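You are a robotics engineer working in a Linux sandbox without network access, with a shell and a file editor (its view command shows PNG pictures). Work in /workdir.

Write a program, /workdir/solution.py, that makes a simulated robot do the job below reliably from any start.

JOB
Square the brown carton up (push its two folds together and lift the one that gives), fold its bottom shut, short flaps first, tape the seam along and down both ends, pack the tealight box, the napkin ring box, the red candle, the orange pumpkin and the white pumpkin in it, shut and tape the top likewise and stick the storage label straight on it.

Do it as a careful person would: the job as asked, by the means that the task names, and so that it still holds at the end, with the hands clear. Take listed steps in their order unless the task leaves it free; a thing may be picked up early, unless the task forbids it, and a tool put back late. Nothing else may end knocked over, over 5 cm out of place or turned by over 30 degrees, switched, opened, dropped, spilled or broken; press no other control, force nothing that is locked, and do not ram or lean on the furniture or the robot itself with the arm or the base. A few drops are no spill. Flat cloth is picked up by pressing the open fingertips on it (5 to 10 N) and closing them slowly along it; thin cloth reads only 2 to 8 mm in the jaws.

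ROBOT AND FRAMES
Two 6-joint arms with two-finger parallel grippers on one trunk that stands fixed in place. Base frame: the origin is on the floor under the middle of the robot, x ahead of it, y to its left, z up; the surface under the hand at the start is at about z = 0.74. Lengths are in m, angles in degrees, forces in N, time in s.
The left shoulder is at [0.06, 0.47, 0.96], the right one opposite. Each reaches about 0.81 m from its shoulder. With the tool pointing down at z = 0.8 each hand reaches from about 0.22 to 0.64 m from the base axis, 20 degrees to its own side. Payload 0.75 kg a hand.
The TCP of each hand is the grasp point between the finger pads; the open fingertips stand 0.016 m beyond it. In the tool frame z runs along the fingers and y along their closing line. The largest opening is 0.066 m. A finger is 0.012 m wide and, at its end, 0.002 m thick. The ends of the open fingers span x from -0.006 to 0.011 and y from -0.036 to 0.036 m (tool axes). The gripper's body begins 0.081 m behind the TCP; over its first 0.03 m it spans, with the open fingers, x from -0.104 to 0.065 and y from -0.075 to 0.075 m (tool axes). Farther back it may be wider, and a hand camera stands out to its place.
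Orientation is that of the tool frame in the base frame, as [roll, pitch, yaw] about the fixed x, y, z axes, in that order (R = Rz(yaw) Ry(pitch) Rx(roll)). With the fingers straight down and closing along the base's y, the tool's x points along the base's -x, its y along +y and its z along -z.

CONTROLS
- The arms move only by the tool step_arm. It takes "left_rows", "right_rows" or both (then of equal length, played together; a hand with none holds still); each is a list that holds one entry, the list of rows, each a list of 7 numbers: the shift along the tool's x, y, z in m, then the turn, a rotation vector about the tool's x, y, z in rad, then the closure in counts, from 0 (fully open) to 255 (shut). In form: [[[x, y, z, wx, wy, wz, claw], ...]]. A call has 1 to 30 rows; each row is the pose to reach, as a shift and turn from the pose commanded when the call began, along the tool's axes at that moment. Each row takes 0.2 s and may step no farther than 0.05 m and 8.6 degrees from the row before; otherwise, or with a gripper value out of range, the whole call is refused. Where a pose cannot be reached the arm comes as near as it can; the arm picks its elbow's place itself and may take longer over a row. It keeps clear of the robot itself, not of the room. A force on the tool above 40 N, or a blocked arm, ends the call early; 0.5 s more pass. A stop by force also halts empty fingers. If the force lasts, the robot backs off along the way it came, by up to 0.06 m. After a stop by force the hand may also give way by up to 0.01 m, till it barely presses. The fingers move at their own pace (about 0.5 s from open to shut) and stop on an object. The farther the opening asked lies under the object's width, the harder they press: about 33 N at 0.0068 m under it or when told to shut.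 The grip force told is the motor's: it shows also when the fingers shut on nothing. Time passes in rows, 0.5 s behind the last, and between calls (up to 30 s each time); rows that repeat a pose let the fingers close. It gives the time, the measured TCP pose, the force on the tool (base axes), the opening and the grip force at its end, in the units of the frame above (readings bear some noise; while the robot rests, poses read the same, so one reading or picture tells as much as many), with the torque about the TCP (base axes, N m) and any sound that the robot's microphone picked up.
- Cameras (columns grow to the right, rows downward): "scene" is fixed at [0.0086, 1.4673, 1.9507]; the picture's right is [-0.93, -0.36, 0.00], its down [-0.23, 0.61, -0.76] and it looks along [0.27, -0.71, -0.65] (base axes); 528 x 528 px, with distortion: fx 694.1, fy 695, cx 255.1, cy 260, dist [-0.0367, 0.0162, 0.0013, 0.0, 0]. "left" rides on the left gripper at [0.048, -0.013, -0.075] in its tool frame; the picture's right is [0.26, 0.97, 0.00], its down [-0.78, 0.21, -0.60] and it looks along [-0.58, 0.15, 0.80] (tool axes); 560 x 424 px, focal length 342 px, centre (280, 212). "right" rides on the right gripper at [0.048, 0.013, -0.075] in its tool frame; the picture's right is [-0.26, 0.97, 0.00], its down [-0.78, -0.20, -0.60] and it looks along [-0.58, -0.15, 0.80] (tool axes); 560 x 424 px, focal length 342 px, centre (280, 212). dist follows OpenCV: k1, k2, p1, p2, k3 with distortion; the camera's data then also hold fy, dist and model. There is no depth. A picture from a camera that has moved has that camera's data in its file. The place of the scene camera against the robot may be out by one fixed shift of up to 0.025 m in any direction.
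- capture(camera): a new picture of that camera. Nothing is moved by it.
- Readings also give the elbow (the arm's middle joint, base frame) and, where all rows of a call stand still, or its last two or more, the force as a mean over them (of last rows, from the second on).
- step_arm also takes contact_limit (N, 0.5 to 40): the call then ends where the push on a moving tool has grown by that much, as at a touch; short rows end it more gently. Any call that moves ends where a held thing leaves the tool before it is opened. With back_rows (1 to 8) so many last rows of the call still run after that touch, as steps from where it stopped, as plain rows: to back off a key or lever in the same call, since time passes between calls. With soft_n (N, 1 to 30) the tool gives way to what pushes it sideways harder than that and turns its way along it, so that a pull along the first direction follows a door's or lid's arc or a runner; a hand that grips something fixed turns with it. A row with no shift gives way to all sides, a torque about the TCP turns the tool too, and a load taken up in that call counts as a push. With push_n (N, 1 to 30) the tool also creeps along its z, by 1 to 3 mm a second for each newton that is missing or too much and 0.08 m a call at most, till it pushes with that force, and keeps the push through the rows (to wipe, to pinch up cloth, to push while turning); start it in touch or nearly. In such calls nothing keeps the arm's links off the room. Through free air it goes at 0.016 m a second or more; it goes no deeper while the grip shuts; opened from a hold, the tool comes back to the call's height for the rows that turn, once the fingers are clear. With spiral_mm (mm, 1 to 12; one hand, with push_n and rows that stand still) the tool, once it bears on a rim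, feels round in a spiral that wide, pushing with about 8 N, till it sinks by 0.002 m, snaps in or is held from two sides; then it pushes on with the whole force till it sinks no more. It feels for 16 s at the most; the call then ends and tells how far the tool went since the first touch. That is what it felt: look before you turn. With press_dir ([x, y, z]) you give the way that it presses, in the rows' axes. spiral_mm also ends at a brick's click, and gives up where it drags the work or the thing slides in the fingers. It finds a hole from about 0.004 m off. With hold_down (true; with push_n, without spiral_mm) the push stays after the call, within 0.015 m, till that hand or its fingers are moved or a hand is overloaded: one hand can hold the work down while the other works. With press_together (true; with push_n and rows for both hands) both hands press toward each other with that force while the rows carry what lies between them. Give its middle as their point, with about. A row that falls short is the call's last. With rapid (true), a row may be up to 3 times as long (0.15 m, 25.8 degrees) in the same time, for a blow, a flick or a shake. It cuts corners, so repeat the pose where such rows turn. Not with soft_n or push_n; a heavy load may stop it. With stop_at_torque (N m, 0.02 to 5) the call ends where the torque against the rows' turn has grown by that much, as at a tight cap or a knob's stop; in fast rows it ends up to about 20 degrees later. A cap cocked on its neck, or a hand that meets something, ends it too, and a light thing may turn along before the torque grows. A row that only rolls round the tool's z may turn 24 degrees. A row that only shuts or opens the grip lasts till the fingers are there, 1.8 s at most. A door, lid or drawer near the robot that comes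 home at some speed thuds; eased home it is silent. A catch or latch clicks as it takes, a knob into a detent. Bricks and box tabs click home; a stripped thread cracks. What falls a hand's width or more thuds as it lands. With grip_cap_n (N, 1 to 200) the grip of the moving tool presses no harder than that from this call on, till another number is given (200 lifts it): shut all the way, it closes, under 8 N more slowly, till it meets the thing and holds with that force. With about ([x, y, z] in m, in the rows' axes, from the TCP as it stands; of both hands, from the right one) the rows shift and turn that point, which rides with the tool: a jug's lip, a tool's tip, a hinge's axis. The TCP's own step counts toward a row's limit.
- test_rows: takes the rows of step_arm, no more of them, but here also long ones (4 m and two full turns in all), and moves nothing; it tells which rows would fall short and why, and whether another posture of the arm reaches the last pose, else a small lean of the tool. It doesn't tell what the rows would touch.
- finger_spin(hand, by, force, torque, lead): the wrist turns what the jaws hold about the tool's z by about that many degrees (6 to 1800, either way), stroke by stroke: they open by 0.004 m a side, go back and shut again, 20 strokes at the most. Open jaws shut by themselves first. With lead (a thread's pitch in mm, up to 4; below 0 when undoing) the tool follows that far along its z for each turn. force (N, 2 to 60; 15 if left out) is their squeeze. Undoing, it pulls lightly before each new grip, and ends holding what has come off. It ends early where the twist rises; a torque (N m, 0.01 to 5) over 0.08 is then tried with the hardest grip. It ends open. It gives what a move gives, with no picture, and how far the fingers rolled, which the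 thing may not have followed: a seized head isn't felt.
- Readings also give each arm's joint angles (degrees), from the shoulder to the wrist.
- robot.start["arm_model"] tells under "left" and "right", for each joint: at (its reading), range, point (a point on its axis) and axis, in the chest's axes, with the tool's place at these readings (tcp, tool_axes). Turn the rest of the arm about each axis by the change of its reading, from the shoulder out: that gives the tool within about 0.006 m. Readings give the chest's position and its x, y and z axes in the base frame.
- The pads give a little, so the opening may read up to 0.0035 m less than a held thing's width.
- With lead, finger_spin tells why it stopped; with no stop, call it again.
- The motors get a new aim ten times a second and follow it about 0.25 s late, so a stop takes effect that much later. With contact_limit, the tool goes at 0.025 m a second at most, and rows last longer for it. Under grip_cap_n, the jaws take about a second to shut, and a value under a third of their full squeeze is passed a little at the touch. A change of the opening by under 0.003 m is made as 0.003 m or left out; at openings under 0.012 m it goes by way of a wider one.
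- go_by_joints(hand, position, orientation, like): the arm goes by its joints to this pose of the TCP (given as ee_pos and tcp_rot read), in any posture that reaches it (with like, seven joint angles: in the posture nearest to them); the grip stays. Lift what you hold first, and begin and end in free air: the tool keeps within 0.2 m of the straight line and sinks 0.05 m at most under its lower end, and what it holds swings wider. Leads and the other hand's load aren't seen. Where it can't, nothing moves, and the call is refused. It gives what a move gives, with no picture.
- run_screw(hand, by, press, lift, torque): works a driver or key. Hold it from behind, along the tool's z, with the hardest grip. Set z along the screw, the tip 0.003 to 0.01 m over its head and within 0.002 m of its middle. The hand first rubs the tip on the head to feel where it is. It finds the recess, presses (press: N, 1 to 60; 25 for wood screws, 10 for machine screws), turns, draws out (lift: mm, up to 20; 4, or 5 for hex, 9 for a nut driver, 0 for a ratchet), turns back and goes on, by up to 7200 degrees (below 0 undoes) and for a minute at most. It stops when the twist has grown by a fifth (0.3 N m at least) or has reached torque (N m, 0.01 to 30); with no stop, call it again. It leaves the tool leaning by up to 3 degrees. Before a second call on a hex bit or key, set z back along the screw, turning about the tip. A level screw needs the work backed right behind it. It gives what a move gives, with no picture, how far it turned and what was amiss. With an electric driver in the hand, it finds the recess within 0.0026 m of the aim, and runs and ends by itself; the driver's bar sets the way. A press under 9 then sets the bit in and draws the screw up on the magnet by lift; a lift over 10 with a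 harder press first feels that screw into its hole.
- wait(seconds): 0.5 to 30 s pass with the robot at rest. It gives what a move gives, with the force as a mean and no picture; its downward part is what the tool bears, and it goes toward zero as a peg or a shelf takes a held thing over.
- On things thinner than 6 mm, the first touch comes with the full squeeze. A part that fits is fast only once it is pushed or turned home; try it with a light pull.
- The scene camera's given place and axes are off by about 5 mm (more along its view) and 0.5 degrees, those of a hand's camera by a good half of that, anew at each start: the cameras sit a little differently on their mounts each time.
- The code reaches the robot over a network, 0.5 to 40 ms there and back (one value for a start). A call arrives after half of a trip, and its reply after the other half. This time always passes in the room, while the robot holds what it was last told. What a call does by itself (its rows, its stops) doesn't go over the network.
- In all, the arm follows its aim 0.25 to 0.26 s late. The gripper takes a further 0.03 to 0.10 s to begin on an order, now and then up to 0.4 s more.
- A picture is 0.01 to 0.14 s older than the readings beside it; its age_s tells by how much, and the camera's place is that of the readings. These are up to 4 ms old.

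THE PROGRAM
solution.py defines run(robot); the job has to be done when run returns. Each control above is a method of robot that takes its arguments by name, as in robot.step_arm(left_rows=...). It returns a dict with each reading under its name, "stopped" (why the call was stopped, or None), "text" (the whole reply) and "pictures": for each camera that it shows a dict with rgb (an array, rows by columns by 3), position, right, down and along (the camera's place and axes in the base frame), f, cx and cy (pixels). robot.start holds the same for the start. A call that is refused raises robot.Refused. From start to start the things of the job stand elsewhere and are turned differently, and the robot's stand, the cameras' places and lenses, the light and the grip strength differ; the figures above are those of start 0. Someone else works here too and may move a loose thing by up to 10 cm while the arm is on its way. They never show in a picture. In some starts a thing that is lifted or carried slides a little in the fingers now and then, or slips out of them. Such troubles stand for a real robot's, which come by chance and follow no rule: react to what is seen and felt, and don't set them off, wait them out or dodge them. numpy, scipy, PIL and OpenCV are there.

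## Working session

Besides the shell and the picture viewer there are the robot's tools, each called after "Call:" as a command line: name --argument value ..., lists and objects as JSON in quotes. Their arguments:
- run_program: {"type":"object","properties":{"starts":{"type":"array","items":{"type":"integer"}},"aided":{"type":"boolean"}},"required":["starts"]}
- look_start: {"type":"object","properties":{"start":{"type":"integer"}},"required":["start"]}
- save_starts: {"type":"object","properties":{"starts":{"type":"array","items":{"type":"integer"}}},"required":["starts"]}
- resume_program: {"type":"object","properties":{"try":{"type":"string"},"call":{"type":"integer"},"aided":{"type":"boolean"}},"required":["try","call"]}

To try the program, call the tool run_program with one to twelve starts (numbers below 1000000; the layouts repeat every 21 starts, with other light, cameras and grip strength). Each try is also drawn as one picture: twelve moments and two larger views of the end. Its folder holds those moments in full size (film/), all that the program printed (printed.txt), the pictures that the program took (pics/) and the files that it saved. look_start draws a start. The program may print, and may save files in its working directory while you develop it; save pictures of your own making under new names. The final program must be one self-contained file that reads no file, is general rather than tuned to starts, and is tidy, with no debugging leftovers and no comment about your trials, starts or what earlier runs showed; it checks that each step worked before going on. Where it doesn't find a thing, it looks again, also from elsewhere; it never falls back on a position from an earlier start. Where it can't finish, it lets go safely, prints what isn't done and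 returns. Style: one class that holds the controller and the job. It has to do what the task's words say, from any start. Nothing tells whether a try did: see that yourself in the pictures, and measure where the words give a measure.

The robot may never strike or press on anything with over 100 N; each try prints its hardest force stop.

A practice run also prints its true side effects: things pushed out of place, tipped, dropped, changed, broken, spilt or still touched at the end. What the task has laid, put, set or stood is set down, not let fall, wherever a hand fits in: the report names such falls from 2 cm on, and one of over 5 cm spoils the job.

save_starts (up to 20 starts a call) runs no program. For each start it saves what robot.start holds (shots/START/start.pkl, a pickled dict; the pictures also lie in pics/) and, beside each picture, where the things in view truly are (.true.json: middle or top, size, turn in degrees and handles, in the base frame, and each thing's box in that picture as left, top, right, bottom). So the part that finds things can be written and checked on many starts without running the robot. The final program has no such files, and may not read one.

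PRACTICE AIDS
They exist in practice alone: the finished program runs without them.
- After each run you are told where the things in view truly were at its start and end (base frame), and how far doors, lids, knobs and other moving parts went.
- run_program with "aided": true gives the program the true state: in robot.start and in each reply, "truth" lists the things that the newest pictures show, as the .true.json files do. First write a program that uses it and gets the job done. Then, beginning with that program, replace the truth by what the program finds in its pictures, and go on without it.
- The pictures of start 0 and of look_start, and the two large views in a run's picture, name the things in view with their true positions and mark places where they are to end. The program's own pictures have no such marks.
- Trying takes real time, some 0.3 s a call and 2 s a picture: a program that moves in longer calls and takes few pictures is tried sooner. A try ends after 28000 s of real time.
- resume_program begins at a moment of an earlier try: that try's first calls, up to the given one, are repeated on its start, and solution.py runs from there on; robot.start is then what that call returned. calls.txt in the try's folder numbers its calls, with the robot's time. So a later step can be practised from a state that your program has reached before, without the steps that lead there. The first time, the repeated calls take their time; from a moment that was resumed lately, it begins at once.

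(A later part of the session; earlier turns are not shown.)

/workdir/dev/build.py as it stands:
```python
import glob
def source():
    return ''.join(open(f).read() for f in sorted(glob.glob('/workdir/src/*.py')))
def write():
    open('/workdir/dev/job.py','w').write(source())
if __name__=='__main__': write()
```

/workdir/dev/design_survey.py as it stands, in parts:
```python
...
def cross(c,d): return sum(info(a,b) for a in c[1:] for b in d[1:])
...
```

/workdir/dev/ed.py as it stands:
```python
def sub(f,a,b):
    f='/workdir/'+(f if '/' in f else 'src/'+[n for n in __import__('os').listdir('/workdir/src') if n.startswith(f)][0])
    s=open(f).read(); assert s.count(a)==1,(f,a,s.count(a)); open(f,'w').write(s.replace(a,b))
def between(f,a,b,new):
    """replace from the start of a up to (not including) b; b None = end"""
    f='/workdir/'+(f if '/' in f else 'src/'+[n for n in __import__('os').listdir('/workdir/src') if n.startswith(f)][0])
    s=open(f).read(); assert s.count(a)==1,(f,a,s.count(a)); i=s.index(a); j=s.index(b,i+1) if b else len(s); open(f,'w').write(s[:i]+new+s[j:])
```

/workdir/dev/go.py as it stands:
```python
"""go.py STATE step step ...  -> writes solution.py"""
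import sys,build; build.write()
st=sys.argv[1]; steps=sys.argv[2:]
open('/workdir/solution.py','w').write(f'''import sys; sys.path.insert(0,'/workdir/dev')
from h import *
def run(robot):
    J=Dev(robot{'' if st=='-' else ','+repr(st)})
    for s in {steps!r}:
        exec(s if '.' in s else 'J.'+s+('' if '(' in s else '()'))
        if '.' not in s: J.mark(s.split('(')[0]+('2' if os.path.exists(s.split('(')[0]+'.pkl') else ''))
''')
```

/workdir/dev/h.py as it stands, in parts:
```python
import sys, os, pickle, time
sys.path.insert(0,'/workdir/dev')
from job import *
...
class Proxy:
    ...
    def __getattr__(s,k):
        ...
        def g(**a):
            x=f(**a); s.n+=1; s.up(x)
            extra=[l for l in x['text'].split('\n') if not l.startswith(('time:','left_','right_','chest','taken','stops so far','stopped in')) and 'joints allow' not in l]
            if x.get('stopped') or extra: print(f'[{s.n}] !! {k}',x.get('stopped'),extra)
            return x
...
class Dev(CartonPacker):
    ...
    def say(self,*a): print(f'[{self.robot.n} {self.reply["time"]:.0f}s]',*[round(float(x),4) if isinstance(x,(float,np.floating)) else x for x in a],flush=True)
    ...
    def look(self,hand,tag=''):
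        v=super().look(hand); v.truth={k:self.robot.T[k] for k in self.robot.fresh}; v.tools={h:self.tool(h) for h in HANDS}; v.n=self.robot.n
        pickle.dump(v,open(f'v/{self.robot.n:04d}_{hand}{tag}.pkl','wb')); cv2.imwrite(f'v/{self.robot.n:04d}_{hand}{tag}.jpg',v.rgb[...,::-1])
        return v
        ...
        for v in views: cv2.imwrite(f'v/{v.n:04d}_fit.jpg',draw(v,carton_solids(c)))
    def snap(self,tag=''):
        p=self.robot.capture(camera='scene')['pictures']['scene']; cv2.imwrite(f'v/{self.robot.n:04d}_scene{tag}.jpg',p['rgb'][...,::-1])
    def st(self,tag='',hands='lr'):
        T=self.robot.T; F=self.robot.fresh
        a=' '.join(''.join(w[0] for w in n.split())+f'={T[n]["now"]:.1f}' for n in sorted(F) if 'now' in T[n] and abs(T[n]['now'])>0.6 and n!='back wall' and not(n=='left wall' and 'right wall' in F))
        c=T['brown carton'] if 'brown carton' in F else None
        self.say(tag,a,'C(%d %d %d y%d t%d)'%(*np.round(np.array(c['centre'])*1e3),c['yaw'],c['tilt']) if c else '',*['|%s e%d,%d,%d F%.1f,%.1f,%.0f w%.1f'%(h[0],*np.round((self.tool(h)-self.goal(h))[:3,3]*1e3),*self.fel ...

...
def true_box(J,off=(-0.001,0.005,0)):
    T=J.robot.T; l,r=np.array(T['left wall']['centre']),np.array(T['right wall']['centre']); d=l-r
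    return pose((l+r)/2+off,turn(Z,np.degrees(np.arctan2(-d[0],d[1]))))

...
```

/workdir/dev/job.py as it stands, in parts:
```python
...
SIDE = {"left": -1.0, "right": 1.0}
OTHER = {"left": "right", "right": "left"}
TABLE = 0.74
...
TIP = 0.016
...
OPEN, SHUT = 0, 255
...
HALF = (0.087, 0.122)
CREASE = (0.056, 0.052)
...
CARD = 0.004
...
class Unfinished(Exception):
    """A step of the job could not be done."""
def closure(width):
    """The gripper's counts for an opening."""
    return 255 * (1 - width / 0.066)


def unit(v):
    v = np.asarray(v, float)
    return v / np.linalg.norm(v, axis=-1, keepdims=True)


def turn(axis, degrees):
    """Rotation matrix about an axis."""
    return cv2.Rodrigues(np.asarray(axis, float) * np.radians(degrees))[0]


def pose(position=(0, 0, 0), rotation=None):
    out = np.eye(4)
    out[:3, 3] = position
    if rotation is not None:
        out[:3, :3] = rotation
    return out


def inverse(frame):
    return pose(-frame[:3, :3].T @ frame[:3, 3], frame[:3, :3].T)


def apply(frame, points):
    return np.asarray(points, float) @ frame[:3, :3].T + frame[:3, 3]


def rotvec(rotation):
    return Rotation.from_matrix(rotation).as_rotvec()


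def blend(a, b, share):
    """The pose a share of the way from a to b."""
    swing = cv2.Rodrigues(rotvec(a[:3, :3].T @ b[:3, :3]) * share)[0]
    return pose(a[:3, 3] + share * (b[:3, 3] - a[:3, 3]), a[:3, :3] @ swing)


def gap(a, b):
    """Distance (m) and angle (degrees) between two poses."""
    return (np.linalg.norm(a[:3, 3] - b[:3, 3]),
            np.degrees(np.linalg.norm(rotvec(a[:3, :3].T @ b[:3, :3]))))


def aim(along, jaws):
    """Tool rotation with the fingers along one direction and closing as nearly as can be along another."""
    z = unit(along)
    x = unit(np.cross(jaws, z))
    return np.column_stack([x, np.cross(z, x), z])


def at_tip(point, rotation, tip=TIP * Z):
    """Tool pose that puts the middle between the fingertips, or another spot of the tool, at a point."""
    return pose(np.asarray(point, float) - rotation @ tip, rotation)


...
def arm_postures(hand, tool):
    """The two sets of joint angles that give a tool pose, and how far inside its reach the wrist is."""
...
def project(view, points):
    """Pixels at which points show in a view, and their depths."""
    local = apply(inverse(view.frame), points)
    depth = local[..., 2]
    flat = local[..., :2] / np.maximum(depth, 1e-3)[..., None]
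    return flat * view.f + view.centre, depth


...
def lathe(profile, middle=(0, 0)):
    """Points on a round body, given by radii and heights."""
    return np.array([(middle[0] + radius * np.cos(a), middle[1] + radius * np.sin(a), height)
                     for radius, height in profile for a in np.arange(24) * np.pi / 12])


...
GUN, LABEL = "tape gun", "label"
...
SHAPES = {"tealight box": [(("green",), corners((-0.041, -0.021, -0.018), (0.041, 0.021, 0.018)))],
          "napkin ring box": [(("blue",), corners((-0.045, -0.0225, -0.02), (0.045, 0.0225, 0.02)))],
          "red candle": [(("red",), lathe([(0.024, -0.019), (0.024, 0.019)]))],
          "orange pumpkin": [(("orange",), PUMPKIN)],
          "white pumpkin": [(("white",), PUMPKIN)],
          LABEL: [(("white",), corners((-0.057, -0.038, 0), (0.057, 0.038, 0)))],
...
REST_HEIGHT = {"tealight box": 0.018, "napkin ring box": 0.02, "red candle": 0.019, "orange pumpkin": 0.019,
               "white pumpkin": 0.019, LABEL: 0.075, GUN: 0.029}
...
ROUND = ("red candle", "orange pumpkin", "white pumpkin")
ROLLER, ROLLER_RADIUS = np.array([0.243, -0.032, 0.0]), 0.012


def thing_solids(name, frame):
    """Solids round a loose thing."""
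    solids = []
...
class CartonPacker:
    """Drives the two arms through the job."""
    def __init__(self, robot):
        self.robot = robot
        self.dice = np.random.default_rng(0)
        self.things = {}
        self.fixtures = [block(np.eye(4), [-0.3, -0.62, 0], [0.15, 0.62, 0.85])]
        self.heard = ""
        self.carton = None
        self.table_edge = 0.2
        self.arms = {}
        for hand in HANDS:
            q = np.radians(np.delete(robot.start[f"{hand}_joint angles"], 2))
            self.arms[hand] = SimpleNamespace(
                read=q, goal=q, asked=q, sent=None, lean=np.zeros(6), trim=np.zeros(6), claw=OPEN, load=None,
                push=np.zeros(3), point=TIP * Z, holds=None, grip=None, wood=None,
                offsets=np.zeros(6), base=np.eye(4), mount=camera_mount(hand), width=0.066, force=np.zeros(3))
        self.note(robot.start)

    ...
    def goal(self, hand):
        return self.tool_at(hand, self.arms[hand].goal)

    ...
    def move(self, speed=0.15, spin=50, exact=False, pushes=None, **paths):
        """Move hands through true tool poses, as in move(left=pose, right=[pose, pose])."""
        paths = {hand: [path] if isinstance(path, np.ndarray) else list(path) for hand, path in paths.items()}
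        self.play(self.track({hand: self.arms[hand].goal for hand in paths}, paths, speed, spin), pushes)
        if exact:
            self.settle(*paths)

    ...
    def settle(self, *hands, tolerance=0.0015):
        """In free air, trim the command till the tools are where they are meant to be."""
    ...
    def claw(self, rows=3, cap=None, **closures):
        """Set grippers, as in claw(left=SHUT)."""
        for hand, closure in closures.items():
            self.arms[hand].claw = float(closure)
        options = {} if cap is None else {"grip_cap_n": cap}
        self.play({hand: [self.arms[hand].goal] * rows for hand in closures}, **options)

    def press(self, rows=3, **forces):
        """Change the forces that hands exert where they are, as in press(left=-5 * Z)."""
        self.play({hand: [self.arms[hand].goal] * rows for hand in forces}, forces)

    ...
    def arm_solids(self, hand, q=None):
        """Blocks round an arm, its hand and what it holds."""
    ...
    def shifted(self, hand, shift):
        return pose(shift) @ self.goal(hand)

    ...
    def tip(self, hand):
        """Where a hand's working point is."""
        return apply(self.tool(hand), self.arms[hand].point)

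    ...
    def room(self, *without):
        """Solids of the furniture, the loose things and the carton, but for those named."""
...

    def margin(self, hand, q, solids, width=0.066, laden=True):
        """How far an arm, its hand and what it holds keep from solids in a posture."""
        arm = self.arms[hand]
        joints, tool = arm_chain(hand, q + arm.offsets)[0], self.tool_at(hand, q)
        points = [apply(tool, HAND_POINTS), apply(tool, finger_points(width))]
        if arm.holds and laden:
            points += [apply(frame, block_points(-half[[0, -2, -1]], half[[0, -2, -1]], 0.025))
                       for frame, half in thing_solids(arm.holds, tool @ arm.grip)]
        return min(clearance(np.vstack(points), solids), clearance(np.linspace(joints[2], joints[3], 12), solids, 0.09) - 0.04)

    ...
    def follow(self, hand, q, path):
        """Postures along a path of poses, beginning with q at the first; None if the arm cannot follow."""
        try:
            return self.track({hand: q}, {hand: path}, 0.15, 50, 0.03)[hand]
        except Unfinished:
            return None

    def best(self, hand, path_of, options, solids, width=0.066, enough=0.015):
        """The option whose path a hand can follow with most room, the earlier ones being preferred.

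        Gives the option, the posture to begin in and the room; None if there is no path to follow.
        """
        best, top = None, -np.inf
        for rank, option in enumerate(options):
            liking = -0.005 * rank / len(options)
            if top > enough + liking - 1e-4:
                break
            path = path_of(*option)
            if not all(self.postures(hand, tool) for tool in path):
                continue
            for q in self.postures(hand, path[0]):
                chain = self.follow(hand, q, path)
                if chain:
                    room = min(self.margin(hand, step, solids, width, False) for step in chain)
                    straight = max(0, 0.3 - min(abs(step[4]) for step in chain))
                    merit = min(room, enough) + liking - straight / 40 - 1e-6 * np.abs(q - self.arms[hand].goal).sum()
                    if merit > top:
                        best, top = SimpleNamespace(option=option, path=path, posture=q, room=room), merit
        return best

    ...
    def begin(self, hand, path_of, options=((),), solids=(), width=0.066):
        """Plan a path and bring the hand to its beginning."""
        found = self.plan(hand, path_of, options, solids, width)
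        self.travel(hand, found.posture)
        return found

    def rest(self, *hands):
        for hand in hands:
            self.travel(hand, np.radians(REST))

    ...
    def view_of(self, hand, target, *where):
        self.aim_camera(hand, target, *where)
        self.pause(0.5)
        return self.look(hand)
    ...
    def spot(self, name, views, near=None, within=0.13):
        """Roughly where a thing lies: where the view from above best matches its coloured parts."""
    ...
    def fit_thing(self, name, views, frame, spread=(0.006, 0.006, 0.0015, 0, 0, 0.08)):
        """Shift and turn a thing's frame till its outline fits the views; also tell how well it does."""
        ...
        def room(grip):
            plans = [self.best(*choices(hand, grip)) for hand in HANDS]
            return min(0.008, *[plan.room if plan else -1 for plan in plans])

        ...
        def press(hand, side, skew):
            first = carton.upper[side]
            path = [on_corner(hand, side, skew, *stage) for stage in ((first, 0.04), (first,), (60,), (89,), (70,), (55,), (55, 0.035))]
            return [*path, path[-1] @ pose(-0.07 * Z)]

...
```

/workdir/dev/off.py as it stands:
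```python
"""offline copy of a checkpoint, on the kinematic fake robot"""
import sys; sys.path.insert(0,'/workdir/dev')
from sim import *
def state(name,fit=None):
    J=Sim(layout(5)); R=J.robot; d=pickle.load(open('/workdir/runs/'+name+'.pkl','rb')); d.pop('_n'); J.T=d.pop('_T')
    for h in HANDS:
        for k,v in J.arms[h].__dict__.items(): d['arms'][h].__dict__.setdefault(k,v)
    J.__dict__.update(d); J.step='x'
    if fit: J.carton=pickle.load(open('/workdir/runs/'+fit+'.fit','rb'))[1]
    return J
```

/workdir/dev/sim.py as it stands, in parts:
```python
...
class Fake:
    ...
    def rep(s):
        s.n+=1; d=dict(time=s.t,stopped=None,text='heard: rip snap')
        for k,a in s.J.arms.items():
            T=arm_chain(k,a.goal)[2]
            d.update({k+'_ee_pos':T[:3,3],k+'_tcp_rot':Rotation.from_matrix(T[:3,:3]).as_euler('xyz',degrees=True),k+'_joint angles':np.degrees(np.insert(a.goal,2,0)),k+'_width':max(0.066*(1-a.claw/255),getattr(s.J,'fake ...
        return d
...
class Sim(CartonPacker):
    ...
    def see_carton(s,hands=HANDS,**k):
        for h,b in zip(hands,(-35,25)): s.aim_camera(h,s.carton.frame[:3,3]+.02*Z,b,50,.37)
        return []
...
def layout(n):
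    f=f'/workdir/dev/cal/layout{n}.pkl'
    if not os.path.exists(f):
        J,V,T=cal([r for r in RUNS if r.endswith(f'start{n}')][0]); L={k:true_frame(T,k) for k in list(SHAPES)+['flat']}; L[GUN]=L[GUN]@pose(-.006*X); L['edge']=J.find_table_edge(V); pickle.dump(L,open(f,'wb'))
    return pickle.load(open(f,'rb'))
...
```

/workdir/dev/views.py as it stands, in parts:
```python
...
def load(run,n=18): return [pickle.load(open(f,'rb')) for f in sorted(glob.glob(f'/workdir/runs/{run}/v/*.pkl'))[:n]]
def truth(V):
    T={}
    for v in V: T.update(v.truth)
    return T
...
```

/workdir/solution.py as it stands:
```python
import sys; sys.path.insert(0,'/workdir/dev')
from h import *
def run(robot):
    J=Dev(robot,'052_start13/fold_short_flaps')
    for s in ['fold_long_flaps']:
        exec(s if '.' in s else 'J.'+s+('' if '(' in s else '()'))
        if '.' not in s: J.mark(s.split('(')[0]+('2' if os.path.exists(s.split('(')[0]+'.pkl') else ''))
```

```bash
cd /workdir && python3 - <<'E'
import sys; sys.path.insert(0,'dev')
from ed import *
sub('10','ROLLER, ROLLER_RADIUS = np.array([0.243, -0.032, 0.0]), 0.012','''ROLLER, ROLLER_RADIUS = np.array([0.243, -0.032, 0.0]), 0.012
GUN_GRIP = pose([0.0615, 0, 0.009], aim(-Z, Y))

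# How well a thing's colours have to match its shape, at the least.
LEAST_MATCH = {GUN: 0.9, LABEL: 0.15, "white pumpkin": 0.25}''')
sub('15','def margin(self, hand, q, solids, width=0.066, laden=True):','def margin(self, hand, q, solids, width=0.066):')
sub('15','if arm.holds and laden:','if arm.holds:')
sub('15','solids, width, False) for step','solids, width) for step')
E
cat > src/35_things.py <<'E'

    # ---------------------------------------------------------------- taking things

    def recognise(self, name, views, near=None):
        """Note where a thing lies, if the views show it clearly."""
        frame, match = self.spot(name, views, near)
        frame, quality = self.fit_thing(name, views, frame)
        self.report_thing(name, frame, match, quality)
        if match > LEAST_MATCH.get(name, 0.4) and quality > 0.25:
            self.things[name] = frame
            return True
        return False

    def locate(self, hand, name):
        """Look for a thing where it was last seen, then from other sides, then all over the table."""
        last = self.things.get(name)
        views = []
        for where in ((0, 62, 0.3), (35, 55, 0.38), (-35, 55, 0.38)) if last is not None else ():
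            views.append(self.view_of(hand, apply(last, SHAPES[name][-1][1].mean(0)), *where))
            if self.recognise(name, views, last):
                return
        self.rest(OTHER[hand])
        views = [self.view_of(hand, np.array([x, -SIDE[hand] * y, TABLE]), 0, 62, 0.4)
                 for x, y in ((0.35, 0.45), (0.58, 0.42), (0.58, 0.15), (0.35, 0.15))]
        if not self.recognise(name, views):
            raise Unfinished(f"the {name} is not to be seen")

    def come_to(self, hand, name, approach):
        """Find a thing and approach it, again if it has moved meanwhile; gives the plan that approach() made."""
        for _ in range(3):
            self.locate(hand, name)
            plan = approach()
            self.settle(hand)
            frame, quality = self.fit_thing(name, [self.look(hand)], self.things[name])
            self.report_thing(name, frame, 0, quality)
            if quality > 0.25 and gap(frame, self.things[name])[0] < 0.008:
                return plan
        raise Unfinished(f"the {name} does not stay where it is seen")

    def grasp(self, hand, name, force, widths):
        """Shut a hand on a thing, which has to be within these widths."""
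        arm = self.arms[hand]
        self.claw(6, force, **{hand: SHUT})
        self.say("grasp", name, arm.width, self.reply[f"{hand}_finger_force"])
        if not widths[0] < arm.width < widths[1]:
            self.claw(**{hand: OPEN})
            raise Unfinished(f"the fingers miss the {name}")
        arm.holds, arm.grip = name, inverse(self.tool(hand)) @ self.things.pop(name)

    def release(self, hand, width=0.066):
        """Open a hand, and note where what it held now lies."""
        arm = self.arms[hand]
        frame = self.tool(hand) @ arm.grip
        self.things[arm.holds] = pose([*frame[:2, 3], TABLE + REST_HEIGHT[arm.holds]], aim(Z, frame[:3, 1]))
        arm.holds, arm.load, arm.point = None, None, TIP * Z
        self.claw(3, 200, **{hand: closure(width)})
E
cat > src/50_tape.py <<'E'

    # ---------------------------------------------------------------- taping

    @staticmethod
    def gun_lift(place, grip, roll):
        """Tool poses that take the gun off the table, rolled on edge first so that its weight cannot twist it in the pads."""
        edge = pose([0, -0.04 if roll > 0 else 0.075, -0.029])
        rolled = [place @ edge @ pose(rotation=turn(X, angle)) @ inverse(edge) @ grip for angle in (0, roll / 2, roll)]
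        return [pose(0.07 * Z) @ rolled[0], *rolled, pose(0.16 * Z) @ rolled[-1]]

    def at_roller(self, y, z, lean):
        """Pose of the right hand from which the gun hangs with its roller at a place in the plane of the seam."""
        rotation = turn(X, -lean) @ np.column_stack([-Z, -Y, -X])
        return self.carton.frame @ at_tip([0, y, z], rotation, ROLLER) @ inverse(self.arms["right"].grip)

    def fetch_gun(self):
        arm = self.arms["right"]

        def lift(roll):
            return self.gun_lift(self.things[GUN], GUN_GRIP, roll)

        arm.claw, arm.point = OPEN, TIP * Z
        path = self.come_to("right", GUN, lambda: self.begin("right", lift, [(55,), (40,), (20,)], self.room(GUN))).path
        self.move(0.06, exact=True, right=path[1])
        if self.gun_place is None:
            self.gun_place = self.things[GUN]
        self.grasp("right", GUN, 200, (0.017, 0.027))
        arm.load, arm.point = (0.35, apply(arm.grip, [0.128, 0.01, 0])), apply(arm.grip, ROLLER)
        self.move(0.06, 30, right=path[2:])
        self.report_gun()

    def return_gun(self):
        def lay(roll):
            return self.gun_lift(pose(0.001 * Z) @ self.gun_place, inverse(self.arms["right"].grip), roll)[::-1]

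        path = self.begin("right", lay, [(55,), (40,), (20,)], self.room("table")).path
        self.move(0.08, exact=True, right=blend(*path[:2], 0.9))
        self.move(0.04, 30, right=path[1:-1])
        self.release("right")
        self.move(right=path[-1])
        self.gun_place = None

    def measure_gun(self):
        """Show the gun to the left camera, to learn just how it hangs in the right hand."""
        arm = self.arms["right"]

        def show(y):
            return [self.at_roller(y, TABLE + 0.29 - self.carton.frame[2, 3], 0)]

        self.begin("right", show, [(-0.17,), (-0.12,)])
        frame = self.tool("right") @ arm.grip
        views = [self.view_of("left", apply(frame, 0.1 * X), bearing, 15, 0.33) for bearing in (-30, 10)]
        frame, quality = max((self.fit_thing(GUN, views, frame @ GUN_GRIP @ pose(rotation=turn(Y, twist)) @ inverse(GUN_GRIP),
                                             (0.006, 0.002, 0.005, 0.03, 0.07, 0.02)) for twist in (0, -12, 12)), key=lambda fit: fit[1])
        self.report_gun(frame, quality, views)
        if quality < 0.25:
            raise Unfinished("the tape gun does not hang as it should")
        arm.grip = inverse(self.tool("right")) @ frame
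        arm.point = apply(arm.grip, ROLLER)

    def tape_seam(self):
        """Roll the tape up one end, along the seam and down the other end, while the left hand holds the flaps shut."""
        if not self.arms["right"].holds:
            self.fetch_gun()
        self.measure_gun()
        self.see_carton(("left", "left"), skew=0.5, flaps=(5, 1, 5, 1))
        box = self.carton.frame
        top = CREASE[0] + CARD / 2
        over, beside = top + ROLLER_RADIUS, HALF[1] + CARD / 2 + ROLLER_RADIUS
        heights = np.linspace(-0.002, top - 0.006, 6)

        def stations(first, last):
            """Places of the roller, the gun's lean there and the way in which it presses."""
            return ([(-beside, z, first, Y) for z in heights] + [(-beside + 0.003, over - 0.003, first / 2, Y - Z)]
                    + [(y, over, 0, -Z) for y in np.linspace(-0.117, 0.117, 14)]
                    + [(beside - 0.003, over - 0.003, last / 2, -Y - Z)] + [(beside, z, last, -Y) for z in heights[::-1]])

        def roll(first, last):
            return [self.at_roller(-beside - 0.03, 0, first), *[self.at_roller(*station[:3]) for station in stations(first, last)],
                    self.at_roller(beside + 0.02, 0.02, last - 10), self.at_roller(beside + 0.01, 0.1, 10), self.at_roller(0, 0.12, 0)]

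        def bear(x, y, bearing, lean):
            return [box @ at_tip([x, y, top + z], turn(Z, bearing) @ turn(Y, lean) @ aim(-Z, -Y)) for z in (0.072 if x == 0 else 0.03, 0.005)]

        def hold(path):
            self.move(exact=True, left=path[0])
            self.move(0.03, left=path[1])
            self.press(left=-14 * Z)
            self.st("hold")
            if abs(self.tip("left")[2] - box[2, 3] - top - 0.004) > 0.008:
                raise Unfinished("the flaps do not close under the left hand")

        plan = self.begin("right", roll, list(itertools.product((-50, -35, -20), (60, 50, 40, 30))), self.room("carton", "table"), 0.022)
        self.arms["left"].claw, self.arms["left"].point = OPEN, TIP * Z
        hold(self.begin("left", bear, [(0, 0.06, 90, lean) for lean in (40, 30, 50)]).path)
        self.settle("right")
        route = stations(*plan.option)
        self.lay_tape(route, 0, 13)
        swept = sum([self.arm_solids("right", q) for q in self.follow("right", self.arms["right"].goal, plan.path[13:])[::3]], [])
        aside = self.plan("left", bear, list(itertools.product([0.06], (0.05, 0.08), (45, 30, 15), (50, 60))), swept, 0.03)
        self.arms["left"].claw = closure(0.03)
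        self.move(0.06, pushes={"left": 0 * Z}, left=self.shifted("left", 0.025 * Z))
        hold(aside.path)
        self.lay_tape(route, 13, len(route))
        self.heard = ""
        self.press(right=0 * Z)
        self.move(0.08, right=plan.path[-3:])
        self.move(0.06, pushes={"left": 0 * Z}, left=self.shifted("left", 0.05 * Z))
        self.carton.upper[:] = 90
        if "snap" not in self.heard:
            raise Unfinished("the tape is not cut")
        self.taped = 0

    def lay_tape(self, route, first, end):
        """Roll from station to station, pressing just hard enough for the tape to be heard coming off."""
        box = self.carton.frame[:3, :3]

        def roll_to(k, force):
            way, before = route[k][3], route[max(k - 1, 0)][3]
            tool = self.at_roller(*route[k][:3])
            if k == 0 or (way != before).any():
                self.move(0.05, pushes={"right": 0 * Z}, right=[self.goal("right"), pose(-0.003 * box @ way) @ tool])
                drag = 0 * Z
            else:
                drag = 0.15 * np.cross(X, way)
            self.move(0.04, pushes={"right": force * box @ (unit(way) + drag)}, right=[tool, tool])

        extra = 0
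        for k in range(first, end):
            way = route[k][3]
            force = 5 if way[1] else 7.5
            self.heard = ""
            roll_to(k, force + extra)
            self.report_gun(tag=(k, force + extra))
            while "rip" not in self.heard and k >= self.taped and not (way[1] and way[2]) and extra < 2:
                extra += 0.7
                roll_to(k, force + extra)
                self.report_gun(tag=(k, force + extra))
            if way[1] and way[2]:
                extra = 0
            self.taped = max(self.taped, k + 1)
E
python3 - <<'E'
import sys; sys.path.insert(0,'/workdir/dev')
from ed import *
sub('10','''        self.carton = None
''','''        self.carton = None
        self.gun_place = None
        self.taped = 0
''')
sub('dev/h.py','''    def snap(self''','''    def report_thing(self,name,frame,match,q):
        t=self.robot.T.get({GUN:'red tape gun',LABEL:'storage label'}.get(name,name)); e=''
        if t: e=((frame[:3,3]-np.array(t['handles'][0] if name==GUN else t['centre']))*1e3).round(),'y%.0f'%((np.degrees(np.arctan2(frame[1,0],frame[0,0]))-t['yaw']+45)%90-45)
        self.say('see',name,'m%.2f q%.2f'%(match,q),*e)
    def report_gun(self,frame=None,q=0,views=(),tag=''):
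        arm=self.arms['right']; G=self.tool('right')@arm.grip; g=self.robot.T.get('red tape gun'); B=self.carton.frame
        if frame is not None:
            D=inverse(G)@frame; self.say('gun fit q%.2f'%q,(D[:3,3]*1e3).round(),np.degrees(rotvec(D[:3,:3])).round(1)); G=frame
            for v in views:
                im=np.ascontiguousarray(v.rgb[...,::-1]); im[~v.clear]//=2
                for _,p in SHAPES[GUN]+[(0,lathe([(.012,-.025),(.012,.025)],ROLLER[:2]))]: cv2.polylines(im,[cv2.convexHull(project(v,apply(G,p))[0].round().astype(np.int32))],True,(255,255,0))
                cv2.imwrite(f'v/{v.n:04d}_fit.jpg',im)
        e=''
        if g:
            hd=np.array(g['handles'][0]); d=G[:3,:3].T@(np.array(g['centre'])-hd); T=self.robot.T
            sw=np.cross(unit([.0934,.017,0]),unit(d)); ro=hd+G[:3,:3]@cv2.Rodrigues(sw)[0]@[.237,-.032,0]
            e='true',(apply(inverse(true_box(self,0)),ro)*1e3).round().astype(int),'sw',np.degrees(sw[1:]).round().astype(int),'C',((true_box(self,0)-B)[:3,3]@B[:3,:3]*1e3).round().astype(int)
        self.say(tag,(apply(inverse(B)@G,ROLLER)*1e3).round().astype(int),*e,'w%.1f'%(arm.width*1e3),self.heard.replace('heard: ',''))
    def snap(self''')
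sub('dev/h.py',"'stops so far','stopped in'))","'stops so far','stopped in','heard: rip'))")
E
cat > dev/sim_stubs.py <<'E'
ALL='square_up;stand_up;fold_short_flaps;fold_long_flaps;tape_seam;return_gun;turn_over;fold_short_flaps;fold_long_flaps;tape_seam;return_gun'
def feel(s,way,most,*hands): s.move(**{h:s.shifted(h,way*most*.4) for h in hands})
Sim.feel=feel
Sim.report_thing=Sim.report_gun=lambda *a,**k:0
Sim.spot=lambda s,name,views,near=None,*a:(near,2)
Sim.fit_thing=lambda s,name,views,frame,*a:(frame,.6)
def grasp(s,hand,name,force,widths): s.fake_width=np.mean(widths); CartonPacker.grasp(s,hand,name,force,widths)
Sim.grasp=grasp
E
OMP_NUM_THREADS=1 STEPS='square_up;stand_up;fold_short_flaps;fold_long_flaps;tape_seam;return_gun' python3 dev/sim.py -v | grep -E "roll|bear|lift|lay|ok|FAIL|ARMS" | tr '\n' ';' | sed 's/plan //g; s/};/}\n/g'
```

```text
multiprocessing.pool.RemoteTraceback: 
"""
Traceback (most recent call last):
  File "/workdir/dev/sim.py", line 51, in one
    for J.step in os.environ.get('STEPS',ALL).split(';'): print('##',J.step); eval('J.'+J.step+('' if '(' in J.step else '()'))
                                                                              ~~~~^^^^^^^^^^^^^^^^^^^^^^^^^^^^^^^^^^^^^^^^^^^^^
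  File "<string>", line 1, in <module>
  File "/workdir/dev/job.py", line 1445, in tape_seam
    self.fetch_gun()
    ~~~~~~~~~~~~~~^^
  File "/workdir/dev/job.py", line 1408, in fetch_gun
    self.grasp("right", GUN, 200, (0.017, 0.027))
    ~~~~~~~~~~^^^^^^^^^^^^^^^^^^^^^^^^^^^^^^^^^^^
  File "<string>", line 7, in grasp
  File "/workdir/dev/job.py", line 1069, in grasp
    self.say("grasp", name, arm.width, self.reply[f"{hand}_finger_force"])
                                       ~~~~~~~~~~^^^^^^^^^^^^^^^^^^^^^^^^
KeyError: 'right_finger_force'
"""

The above exception was the direct cause of the following exception:

Traceback (most recent call last):
  File "/workdir/dev/sim.py", line 56, in <module>
    for r in Pool(2).imap(one,[int(a) for a in sys.argv[1:] if a[0]!='-'] or [int(r.split('start')[1]) for r in RUNS]): print(r)
             ~~~~~~~~~~~~^^^^^^^^^^^^^^^^^^^^^^^^^^^^^^^^^^^^^^^^^^^^^^^^^^^^^^^^^^^^^^^^^^^^^^^^^^^^^^^^^^^^^^^^^^^^^
KeyError: 'right_finger_force'
```

```bash
cd /workdir && sed -i "s/k+'_force':np.zeros(3)})/k+'_force':np.zeros(3),k+'_finger_force':0})/" dev/sim.py; OMP_NUM_THREADS=1 STEPS='square_up;stand_up;fold_short_flaps;fold_long_flaps;tape_seam;return_gun' python3 dev/sim.py -v 2>&1| grep -E "^plan.*(roll|bear|lift|lay)| ok |FAIL|ARMS|Error" | tr '\n' ';' | sed 's/plan //g; s/right //g; s/left //g; s/};/}\n/g'
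```

```text
lift (55,) 16;5 FAIL tape_seam: the hand has no reach for its roll t=230 calls=110 cpu=8 {'wp': '0.39,-0.04,30'}
lift (55,) 16;0 FAIL tape_seam: the hand has no reach for its roll t=220 calls=102 cpu=6 {'wp': '0.40,-0.02,30'}
lift (55,) 16;2 FAIL tape_seam: the hand has no reach for its roll t=230 calls=110 cpu=8 {'wp': '0.41,-0.04,35'}
lift (55,) 16;4 FAIL tape_seam: the hand has no reach for its roll t=214 calls=101 cpu=7 {'wp': '0.38,-0.02,30'}
lift (55,) 16;7 FAIL tape_seam: the hand has no reach for its roll t=237 calls=111 cpu=9 {'wp': '0.40,-0.02,30'}
lift (55,) 16;8 FAIL tape_seam: the hand has no reach for its roll t=231 calls=110 cpu=9 {'slide': -1, 'wp': '0.35,-0.06,30'}
lift (55,) 16;9 FAIL tape_seam: the hand has no reach for its roll t=223 calls=102 cpu=7 {'wp': '0.40,-0.02,30'}
lift (55,) 16;13 FAIL tape_seam: the hand has no reach for its roll t=213 calls=100 cpu=6 {'wp': '0.38,-0.02,30'}
lift (55,) 16;16 FAIL tape_seam: the hand has no reach for its roll t=221 calls=102 cpu=10 {'wp': '0.35,0.06,35'}
lift (55,) 16;18 FAIL tape_seam: the hand has no reach for its roll t=218 calls=101 cpu=7 {'wp': '0.39,-0.03,30'}
lift (55,) 16;20 FAIL tape_seam: the hand has no reach for its roll t=219 calls=102 cpu=9 {'wp': '0.39,-0.02,30'}
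```

```bash
cd /workdir && python3 - <<'E'
import sys; sys.path.insert(0,'/workdir/dev')
from off import *
J=state('053_start13/fold_long_flaps'); J.arms['right'].grip=inverse(GUN_GRIP)
for dz in (0,-.083):
  J.carton.frame[2,3]+=dz
  for a in [(-.166,0,-50),(-.166,0,-35),(-.166,0,-20),(-.136,.05,-50),(-.117,.07,0),(0,.07,0),(.117,.07,0),(.136,.05,30),(.136,0,60),(0,.12,0)]:
    P,s=arm_postures('right',J.at_roller(*a)); print(a,*np.degrees(P).round().astype(int),round(s,3))
E
```

```text
(-0.166, 0, -50) [ 11  18 130 157  60  62] [  11   18  130  -23  -60 -118] 0.297
(-0.166, 0, -35) [ 16  10 131 162  53  46] [  16   10  131  -18  -53 -134] 0.302
(-0.166, 0, -20) [ 23   4 131 170  46  27] [  23    4  131  -10  -46 -153] 0.302
(-0.136, 0.05, -50) [ 16   8 131 161  50  62] [  16    8  131  -19  -50 -118] 0.3
(-0.117, 0.07, 0) [  45   -6  122 -150   29  -27] [ 45  -6 122  30 -29 153] 0.26
(0, 0.07, 0) [  64    3  112 -122   40  -50] [ 64   3 112  58 -40 130] 0.218
(0.117, 0.07, 0) [  77   16   93 -107   50  -64] [ 77  16  93  73 -50 116] 0.149
(0.136, 0.05, 30) [  86   35   69  -99   56 -104] [ 86  35  69  81 -56  76] 0.074
(0.136, 0, 60) [  90   58   45  -98   61 -135] [ 90  58  45  82 -61  45] 0.027
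(0, 0.12, 0) [  64    0  105 -112   36  -64] [ 64   0 105  68 -36 116] 0.194
(-0.166, 0, -50) [ 11  34 128 160  73  56] [  11   34  128  -20  -73 -124] 0.29
(-0.166, 0, -35) [ 16  26 132 165  68  41] [  16   26  132  -15  -68 -139] 0.304
(-0.166, 0, -20) [ 23  19 133 172  63  24] [  23   19  133   -8  -63 -156] 0.313
(-0.136, 0.05, -50) [ 16  23 132 164  66  56] [  16   23  132  -16  -66 -124] 0.306
(-0.117, 0.07, 0) [  45    4  129 -160   45  -15] [ 45   4 129  20 -45 165] 0.293
(0, 0.07, 0) [  64   11  119 -134   50  -33] [ 64  11 119  46 -50 147] 0.247
(0.117, 0.07, 0) [  77   23  100 -117   55  -48] [ 77  23 100  63 -55 132] 0.174
(0.136, 0.05, 30) [  86   41   75 -106   59  -90] [ 86  41  75  74 -59  90] 0.091
(0.136, 0, 60) [  90   66   45 -102   62 -126] [ 90  66  45  78 -62  54] 0.026
(0, 0.12, 0) [  64    6  115 -128   44  -43] [ 64   6 115  52 -44 137] 0.232
```

```bash
cd /workdir && cat dev/views.py | sed -n 1,36p; python3 - <<'E'
import sys; sys.path.insert(0,'/workdir/dev')
from off import *
import layouts
print([j['range'] for j in pickle.load(open('shots/5/start.pkl','rb'))['arm_model']['right']['joints']] if 'joints' in pickle.load(open('shots/5/start.pkl','rb'))['arm_model']['right'] else pickle.load(open('shots/5/start.pkl','rb'))['arm_model']['right'])
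for n in range(21):
    T=layouts.truth(n); g=T.get('red tape gun')
    if not g: print(n,None); continue
    G=pose([*g['handles'][0][:2],.769],turn(Z,g['yaw']))@pose(-.006*X); p=apply(G,[.06,0,0])
    out=[]
    for r in (0,55):
        P,s=arm_postures('right',CartonPacker.gun_lift(G,pose([0.0615, 0, 0.009], aim(-Z, -Y)),r)[3]); out.append(np.degrees(P[0]).round().astype(int))
    print(n,p.round(2)[:2],round(g['yaw']),*out,round(s,2))
E
```

```text
import sys,glob; sys.path.insert(0,'/workdir/dev')
import build; build.write()
from h import *
class Nob:
    Refused=Exception
    def __init__(s): s.start=pickle.load(open('/workdir/shots/5/start.pkl','rb'))
class Off(CartonPacker):
    def __init__(s): super().__init__(Nob())
    def say(s,*a): print(*a)
def load(run,n=18): return [pickle.load(open(f,'rb')) for f in sorted(glob.glob(f'/workdir/runs/{run}/v/*.pkl'))[:n]]
def truth(V):
    T={}
    for v in V: T.update(v.truth)
    return T
RUNS=['005_start5']+['038_start%d'%n for n in (0,2,4,7,8,9,13,16,18,20)]
def show(p): return (255*(np.clip(np.exp(p)-6,0,255)/255)**.7).astype(np.uint8)[...,::-1]
def cal(run):
    J=Off(); J.arms,V=pickle.load(open(f'/workdir/dev/cal/{run[4:]}.pkl','rb'))
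    for v in V: v.tints=None
    J.balance_colours(V); return J,V,truth(V)

def yaw(F): return np.degrees(np.arctan2(F[1,0],F[0,0]))
def true_frame(T,k):
    if k==GUN: g=T['red tape gun']; return pose(g['handles'][0],turn(Z,g['yaw']))
    if k==LABEL: g=T['storage label']; return pose(g['centre'],turn(Z,g['yaw']+90))
    if k=='flat': g=T['brown carton']; return pose([*g['centre'][:2],TABLE],turn(Z,g['yaw']+90))
    return pose([*T[k]['centre'][:2],TABLE+REST_HEIGHT[k]],turn(Z,T[k]['yaw']))
PAL=dict(wood=(90,120,150),other=(40,40,40),green=(0,200,0),blue=(255,80,0),red=(0,0,255),orange=(0,170,255),white=(255,255,255))
def crop(J,v,k,F,n=220):
    P=[project(v,apply(F,p))[0] for _,p in SHAPES[k]]; A=np.vstack(P); c=(A.max(0)+A.min(0))/2; s=n/(1.35*np.ptp(A,axis=0).max())
    M=np.array([[s,0,n/2-s*c[0]],[0,s,n/2-s*c[1]]]); out=[]
    for im in (show(np.log(v.rgb+6.)),(sum(J.tint(v,c)[...,None]*p for c,p in PAL.items())*v.clear[...,None]).astype(np.uint8)):
        im=cv2.warpAffine(np.ascontiguousarray(im),M,(n,n),flags=cv2.INTER_CUBIC)
        for p in P: cv2.polylines(im,[cv2.convexHull(((p@M[:,:2].T+M[:,2])*16).astype(np.int32))],True,(255,255,0),1,cv2.LINE_AA,4)
        out.append(im)
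    return np.vstack(out)
{'at': [52.81, 20.11, 0.0, 72.36, 0.01, 88.46, 52.43], 'range': [[-175.0, 175.0], [-104.0, 70.0], [0.0, 0.0], [2.0, 178.0], [-175.0, 175.0], [-105.0, 126.0], [-175.0, 175.0]], 'point': [[0.06, -0.47, -0.048], [0.06, -0.47, 0.0], [0.06, -0.47, 0.0], [0.1562, -0.3433, 0.2612], [0.277, -0.1841, 0.2526], [0.3374, -0.1045, 0.2483], [0.3363, -0.1059, 0.1435]], 'axis': [[0.0, 0.0, 1.0], [-0.7966, 0.6045, 0.0], [0.0, 0.0, 0.0], [-0.7966, 0.6045, 0.0], [0.6039, 0.7959, -0.0432], [-0.7966, 0.6045, 0.0002], [-0.0101, -0.0129, -0.9999]], 'slides': [False, False, False, False, False, False, False], 'tcp': [0.3354, -0.1071, 0.0485], 'tool_axes': [[-0.9999, -0.0058, 0.0094], [-0.0059, 0.9999, -0.0129], [-0.0093, -0.0129, -0.9999]]}
0 None
1 None
2 None
3 None
4 None
5 None
6 None
7 None
8 None
9 None
10 None
11 None
12 None
13 None
14 None
15 None
16 None
17 None
18 None
19 None
20 None
```

```bash
cd /workdir && python3 - <<'E'
import sys; sys.path.insert(0,'/workdir/dev')
from off import *
for n in (5,0,2,4,7,8,9,13,16,18,20):
    G=layout(n)[GUN]; p=apply(G,[.06,0,0]); out=[]
    for r in (0,55,-40):
        P,s=arm_postures('right',CartonPacker.gun_lift(G,pose([0.0615, 0, 0.009], aim(-Z, -Y)),r)[3]); out.append(np.degrees(P[0]).round().astype(int)[[0,3,4,5]])
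    L=layout(n)[LABEL]
    print(n,p.round(2)[:2],round(yaw(G)),*out,round(s,2),'label',L[:2,3].round(2),round(yaw(L)))
E
```

```text
5 [ 0.39 -0.48] 10 [ -2   0  36 168] [-30  39  83 118] [  27  -46   59 -130] 0.26 label [ 0.68 -0.44] 0
0 [ 0.45 -0.27] 11 [  28    0   48 -163] [ -1  59  70 131] [  46  -32   86 -135] 0.09 label [ 0.71 -0.26] -14
2 [ 0.44 -0.48] 10 [ -1   0  41 169] [-27  41  87 125] [  24  -45   61 -136] 0.22 label [ 0.72 -0.44] 0
4 [ 0.37 -0.37] 12 [  18    0   35 -174] [-17  49  72 117] [  44  -36   69 -126] 0.22 label [ 0.65 -0.39] -1
7 [ 0.4  -0.47] 5 [  0   0  36 175] [-31  42  80 119] [  27  -42   63 -130] 0.24 label [ 0.69 -0.44] -36
8 [ 0.38 -0.45] 22 [  3   0  35 161] [-24  35  87 117] [  34  -50   55 -130] 0.29 label [ 0.68 -0.48] 14
9 [ 0.39 -0.44] 10 [  5   0  35 175] [-26  43  79 118] [  33  -41   63 -129] 0.25 label [ 0.67 -0.45] -27
13 [ 0.37 -0.38] 27 [ 16   0  35 169] [-13  39  82 117] [  46  -45   59 -129] 0.27 label [ 0.65 -0.37] -35
16 [ 0.37 -0.18] 2 [  43    0   46 -139] [ 13  84  54 119] [  56  -22   99 -123] 0.06 label [ 0.66 -0.18] 8
18 [ 0.41 -0.5 ] -13 [  -5    0   37 -172] [-38  51  72 120] [  19  -35   71 -128] 0.2 label [ 0.67 -0.37] -6
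20 [ 0.39 -0.33] 10 [  23    0   39 -167] [-10  55  70 121] [  45  -33   75 -128] 0.17 label [ 0.68 -0.29] 0
```

```bash
cd /workdir
python3 - <<'E'
import sys; sys.path.insert(0,'/workdir/dev')
from ed import *
sub('10','GUN_GRIP = pose([0.0615, 0, 0.009], aim(-Z, Y))','GUN_GRIP = pose([0.0595, 0, 0.009], aim(-Z, -Y))')
sub('50','def gun_lift(place, grip, roll):','def gun_lift(place, grip, last, first):')
sub('50','edge = pose([0, -0.04 if roll > 0 else 0.075, -0.029])','edge = pose([0, -0.04, -0.029])')
sub('50','for angle in (0, roll / 2, roll)]','for angle in np.linspace(first, last, 3)]')
sub('50','''        def lift(roll):
            return self.gun_lift(self.things[GUN], GUN_GRIP, roll)
''','''        def lift(last, first):
            grip = self.things[GUN] @ pose(rotation=turn(X, first)) @ GUN_GRIP
            return [grip @ pose(-0.07 * Z), grip, *self.gun_lift(self.things[GUN], GUN_GRIP, last, first)[1:]]
''')
sub('50','return [pose(0.07 * Z) @ rolled[0], *rolled,','return [*rolled,')
sub('50','lift, [(55,), (40,), (20,)],','lift, GUN_ROLLS,')
sub('50','''        arm.load, arm.point = (0.35''','''        arm.grip = inverse(GUN_GRIP)
        arm.load, arm.point = (0.35''')
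between('50','        def lay(roll):','        self.gun_place = None','''        def lay(*rolls):
            return self.gun_lift(pose(0.001 * Z) @ self.gun_place, inverse(self.arms["right"].grip), *rolls)[::-1]

        path = self.begin("right", lay, GUN_ROLLS, self.room("table")).path
        self.move(0.08, exact=True, right=blend(*path[:2], 0.9))
        self.move(0.04, 30, right=path[1:])
        self.release("right")
        self.move(right=path[-1] @ pose(-0.07 * Z))
''')
sub('10','''aim(-Z, -Y))

# How well''','''aim(-Z, -Y))
GUN_ROLLS = list(itertools.product((55, 40, 25), (0, 3, 5, 7, 9, 11)))

# How well''')
E
cat > dev/s.sh <<'E'
#!/bin/bash
# s.sh 'regex of plan names' [layouts]   (env STEPS)
p=$1; shift
OMP_NUM_THREADS=1 python3 /workdir/dev/sim.py -v "$@" 2>&1| grep -E "^plan \w+ ($p)| ok |FAIL|ARMS|Error|job.py.*line.*ZZZ" | tr '\n' ';' | sed 's/plan //g; s/right //g; s/left //g; s/np.float64//g; s/, /,/g; s/};/}\n/g'
E
chmod +x dev/s.sh; STEPS='square_up;stand_up;fold_short_flaps;fold_long_flaps;tape_seam;return_gun' dev/s.sh 'roll|bear|lift|lay'
```

```text
lift (55,0) 16;roll (-50,60) 50;bear (0,0.06,90,40) 50;bear (0.06,0.05,45,50) 15;lay (55,0) 26;5 ok t=324 calls=161 cpu=12 {'wp': '0.39,-0.04,30'}
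lift (55,7) 16;roll (-50,50) 50;bear (0,0.06,90,40) 50;bear (0.06,0.05,45,50) 15;lay (55,7) 1;0 ok t=311 calls=154 cpu=9 {'wp': '0.40,-0.02,30','lay': 1}
lift (55,0) 16;roll (-50,60) 50;bear (0,0.06,90,40) 50;bear (0.06,0.05,45,50) 15;lay (55,0) 26;2 ok t=323 calls=161 cpu=11 {'wp': '0.41,-0.04,35'}
lift (55,5) 16;roll (-50,50) 50;bear (0,0.06,90,40) 50;bear (0.06,0.05,45,50) 15;lay (40,5) 11;4 ok t=304 calls=152 cpu=12 {'wp': '0.38,-0.02,30'}
lift (55,3) 16;roll (-50,50) 50;bear (0,0.06,90,40) 50;bear (0.06,0.05,45,50) 15;lay (55,3) 31;7 ok t=330 calls=163 cpu=11 {'wp': '0.40,-0.02,30'}
lift (55,0) 16;roll (-50,60) 50;bear (0,0.06,90,40) 50;bear (0.06,0.05,45,50) 15;lay (55,0) 20;8 ok t=330 calls=162 cpu=11 {'slide': -1,'wp': '0.35,-0.06,30'}
lift (55,3) 16;roll (-50,50) 50;bear (0,0.06,90,40) 50;bear (0.06,0.05,45,50) 15;lay (40,3) 13;9 ok t=315 calls=154 cpu=8 {'wp': '0.40,-0.02,30'}
lift (55,0) 16;roll (-50,50) 50;bear (0,0.06,90,40) 50;bear (0.06,0.05,45,50) 15;lay (25,0) 12;13 ok t=305 calls=151 cpu=8 {'wp': '0.38,-0.02,30'}
lift (55,7) 16;roll (-50,30) 50;bear (0,0.06,90,40) 50;bear (0.06,0.05,45,50) 15;lay (55,7) 32;16 ok t=309 calls=153 cpu=8 {'wp': '0.35,0.06,35'}
lift (55,7) 16;roll (-50,60) 50;bear (0,0.06,90,40) 50;bear (0.06,0.05,45,50) 15;lay (55,5) 50;18 ok t=313 calls=153 cpu=7 {'wp': '0.39,-0.03,30'}
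lift (55,7) 16;roll (-50,50) 50;bear (0,0.06,90,40) 50;bear (0.06,0.05,45,50) 15;lay (55,5) 26;20 ok t=308 calls=153 cpu=8 {'wp': '0.39,-0.02,30'}
```

```bash
cd /workdir && python3 - <<'E'
import sys; sys.path.insert(0,'/workdir/dev')
from ed import *
between('50','        def lift(last, first):','    def return_gun','''        def lift(*rolls):
            return self.gun_lift(place, GUN_GRIP, *rolls)

        def take(last, first):
            grip = self.things[GUN] @ pose(rotation=turn(X, first)) @ GUN_GRIP
            return [grip @ pose(-0.07 * Z), grip, *self.gun_lift(self.things[GUN], GUN_GRIP, last, first)[1:]]

        arm.claw, arm.point = OPEN, TIP * Z
        plan = self.come_to("right", GUN, lambda: self.begin("right", take, GUN_ROLLS, self.room(GUN)))
        self.move(0.06, exact=True, right=plan.path[1])
        place = self.things[GUN]
        if self.gun_place is None:
            self.gun_place = place
        self.grasp("right", GUN, 200, (0.017, 0.027))
        arm.grip = inverse(GUN_GRIP)
        arm.load, arm.point = (0.35, apply(arm.grip, [0.128, 0.01, 0])), apply(arm.grip, ROLLER)
        rolls = [(last, first) for last, first in GUN_ROLLS if last <= plan.option[0] and first == plan.option[1]]
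        self.move(0.06, 30, right=self.plan("right", lift, rolls, self.room("table")).path[1:])
        self.report_gun()

''')
E
STEPS='square_up;stand_up;fold_short_flaps;fold_long_flaps;tape_seam;return_gun' dev/s.sh 'roll|bear|lift|lay' 13 && python3 dev/go.py 053_start13/fold_long_flaps fetch_gun tape_seam "J.snap()" return_gun
```

```text
lift (25,0) 12;roll (-50,50) 50;bear (0,0.06,90,40) 50;bear (0.06,0.05,45,50) 15;lay (25,0) 12;13 ok t=306 calls=152 cpu=7 {'wp': '0.38,-0.02,30'}
```

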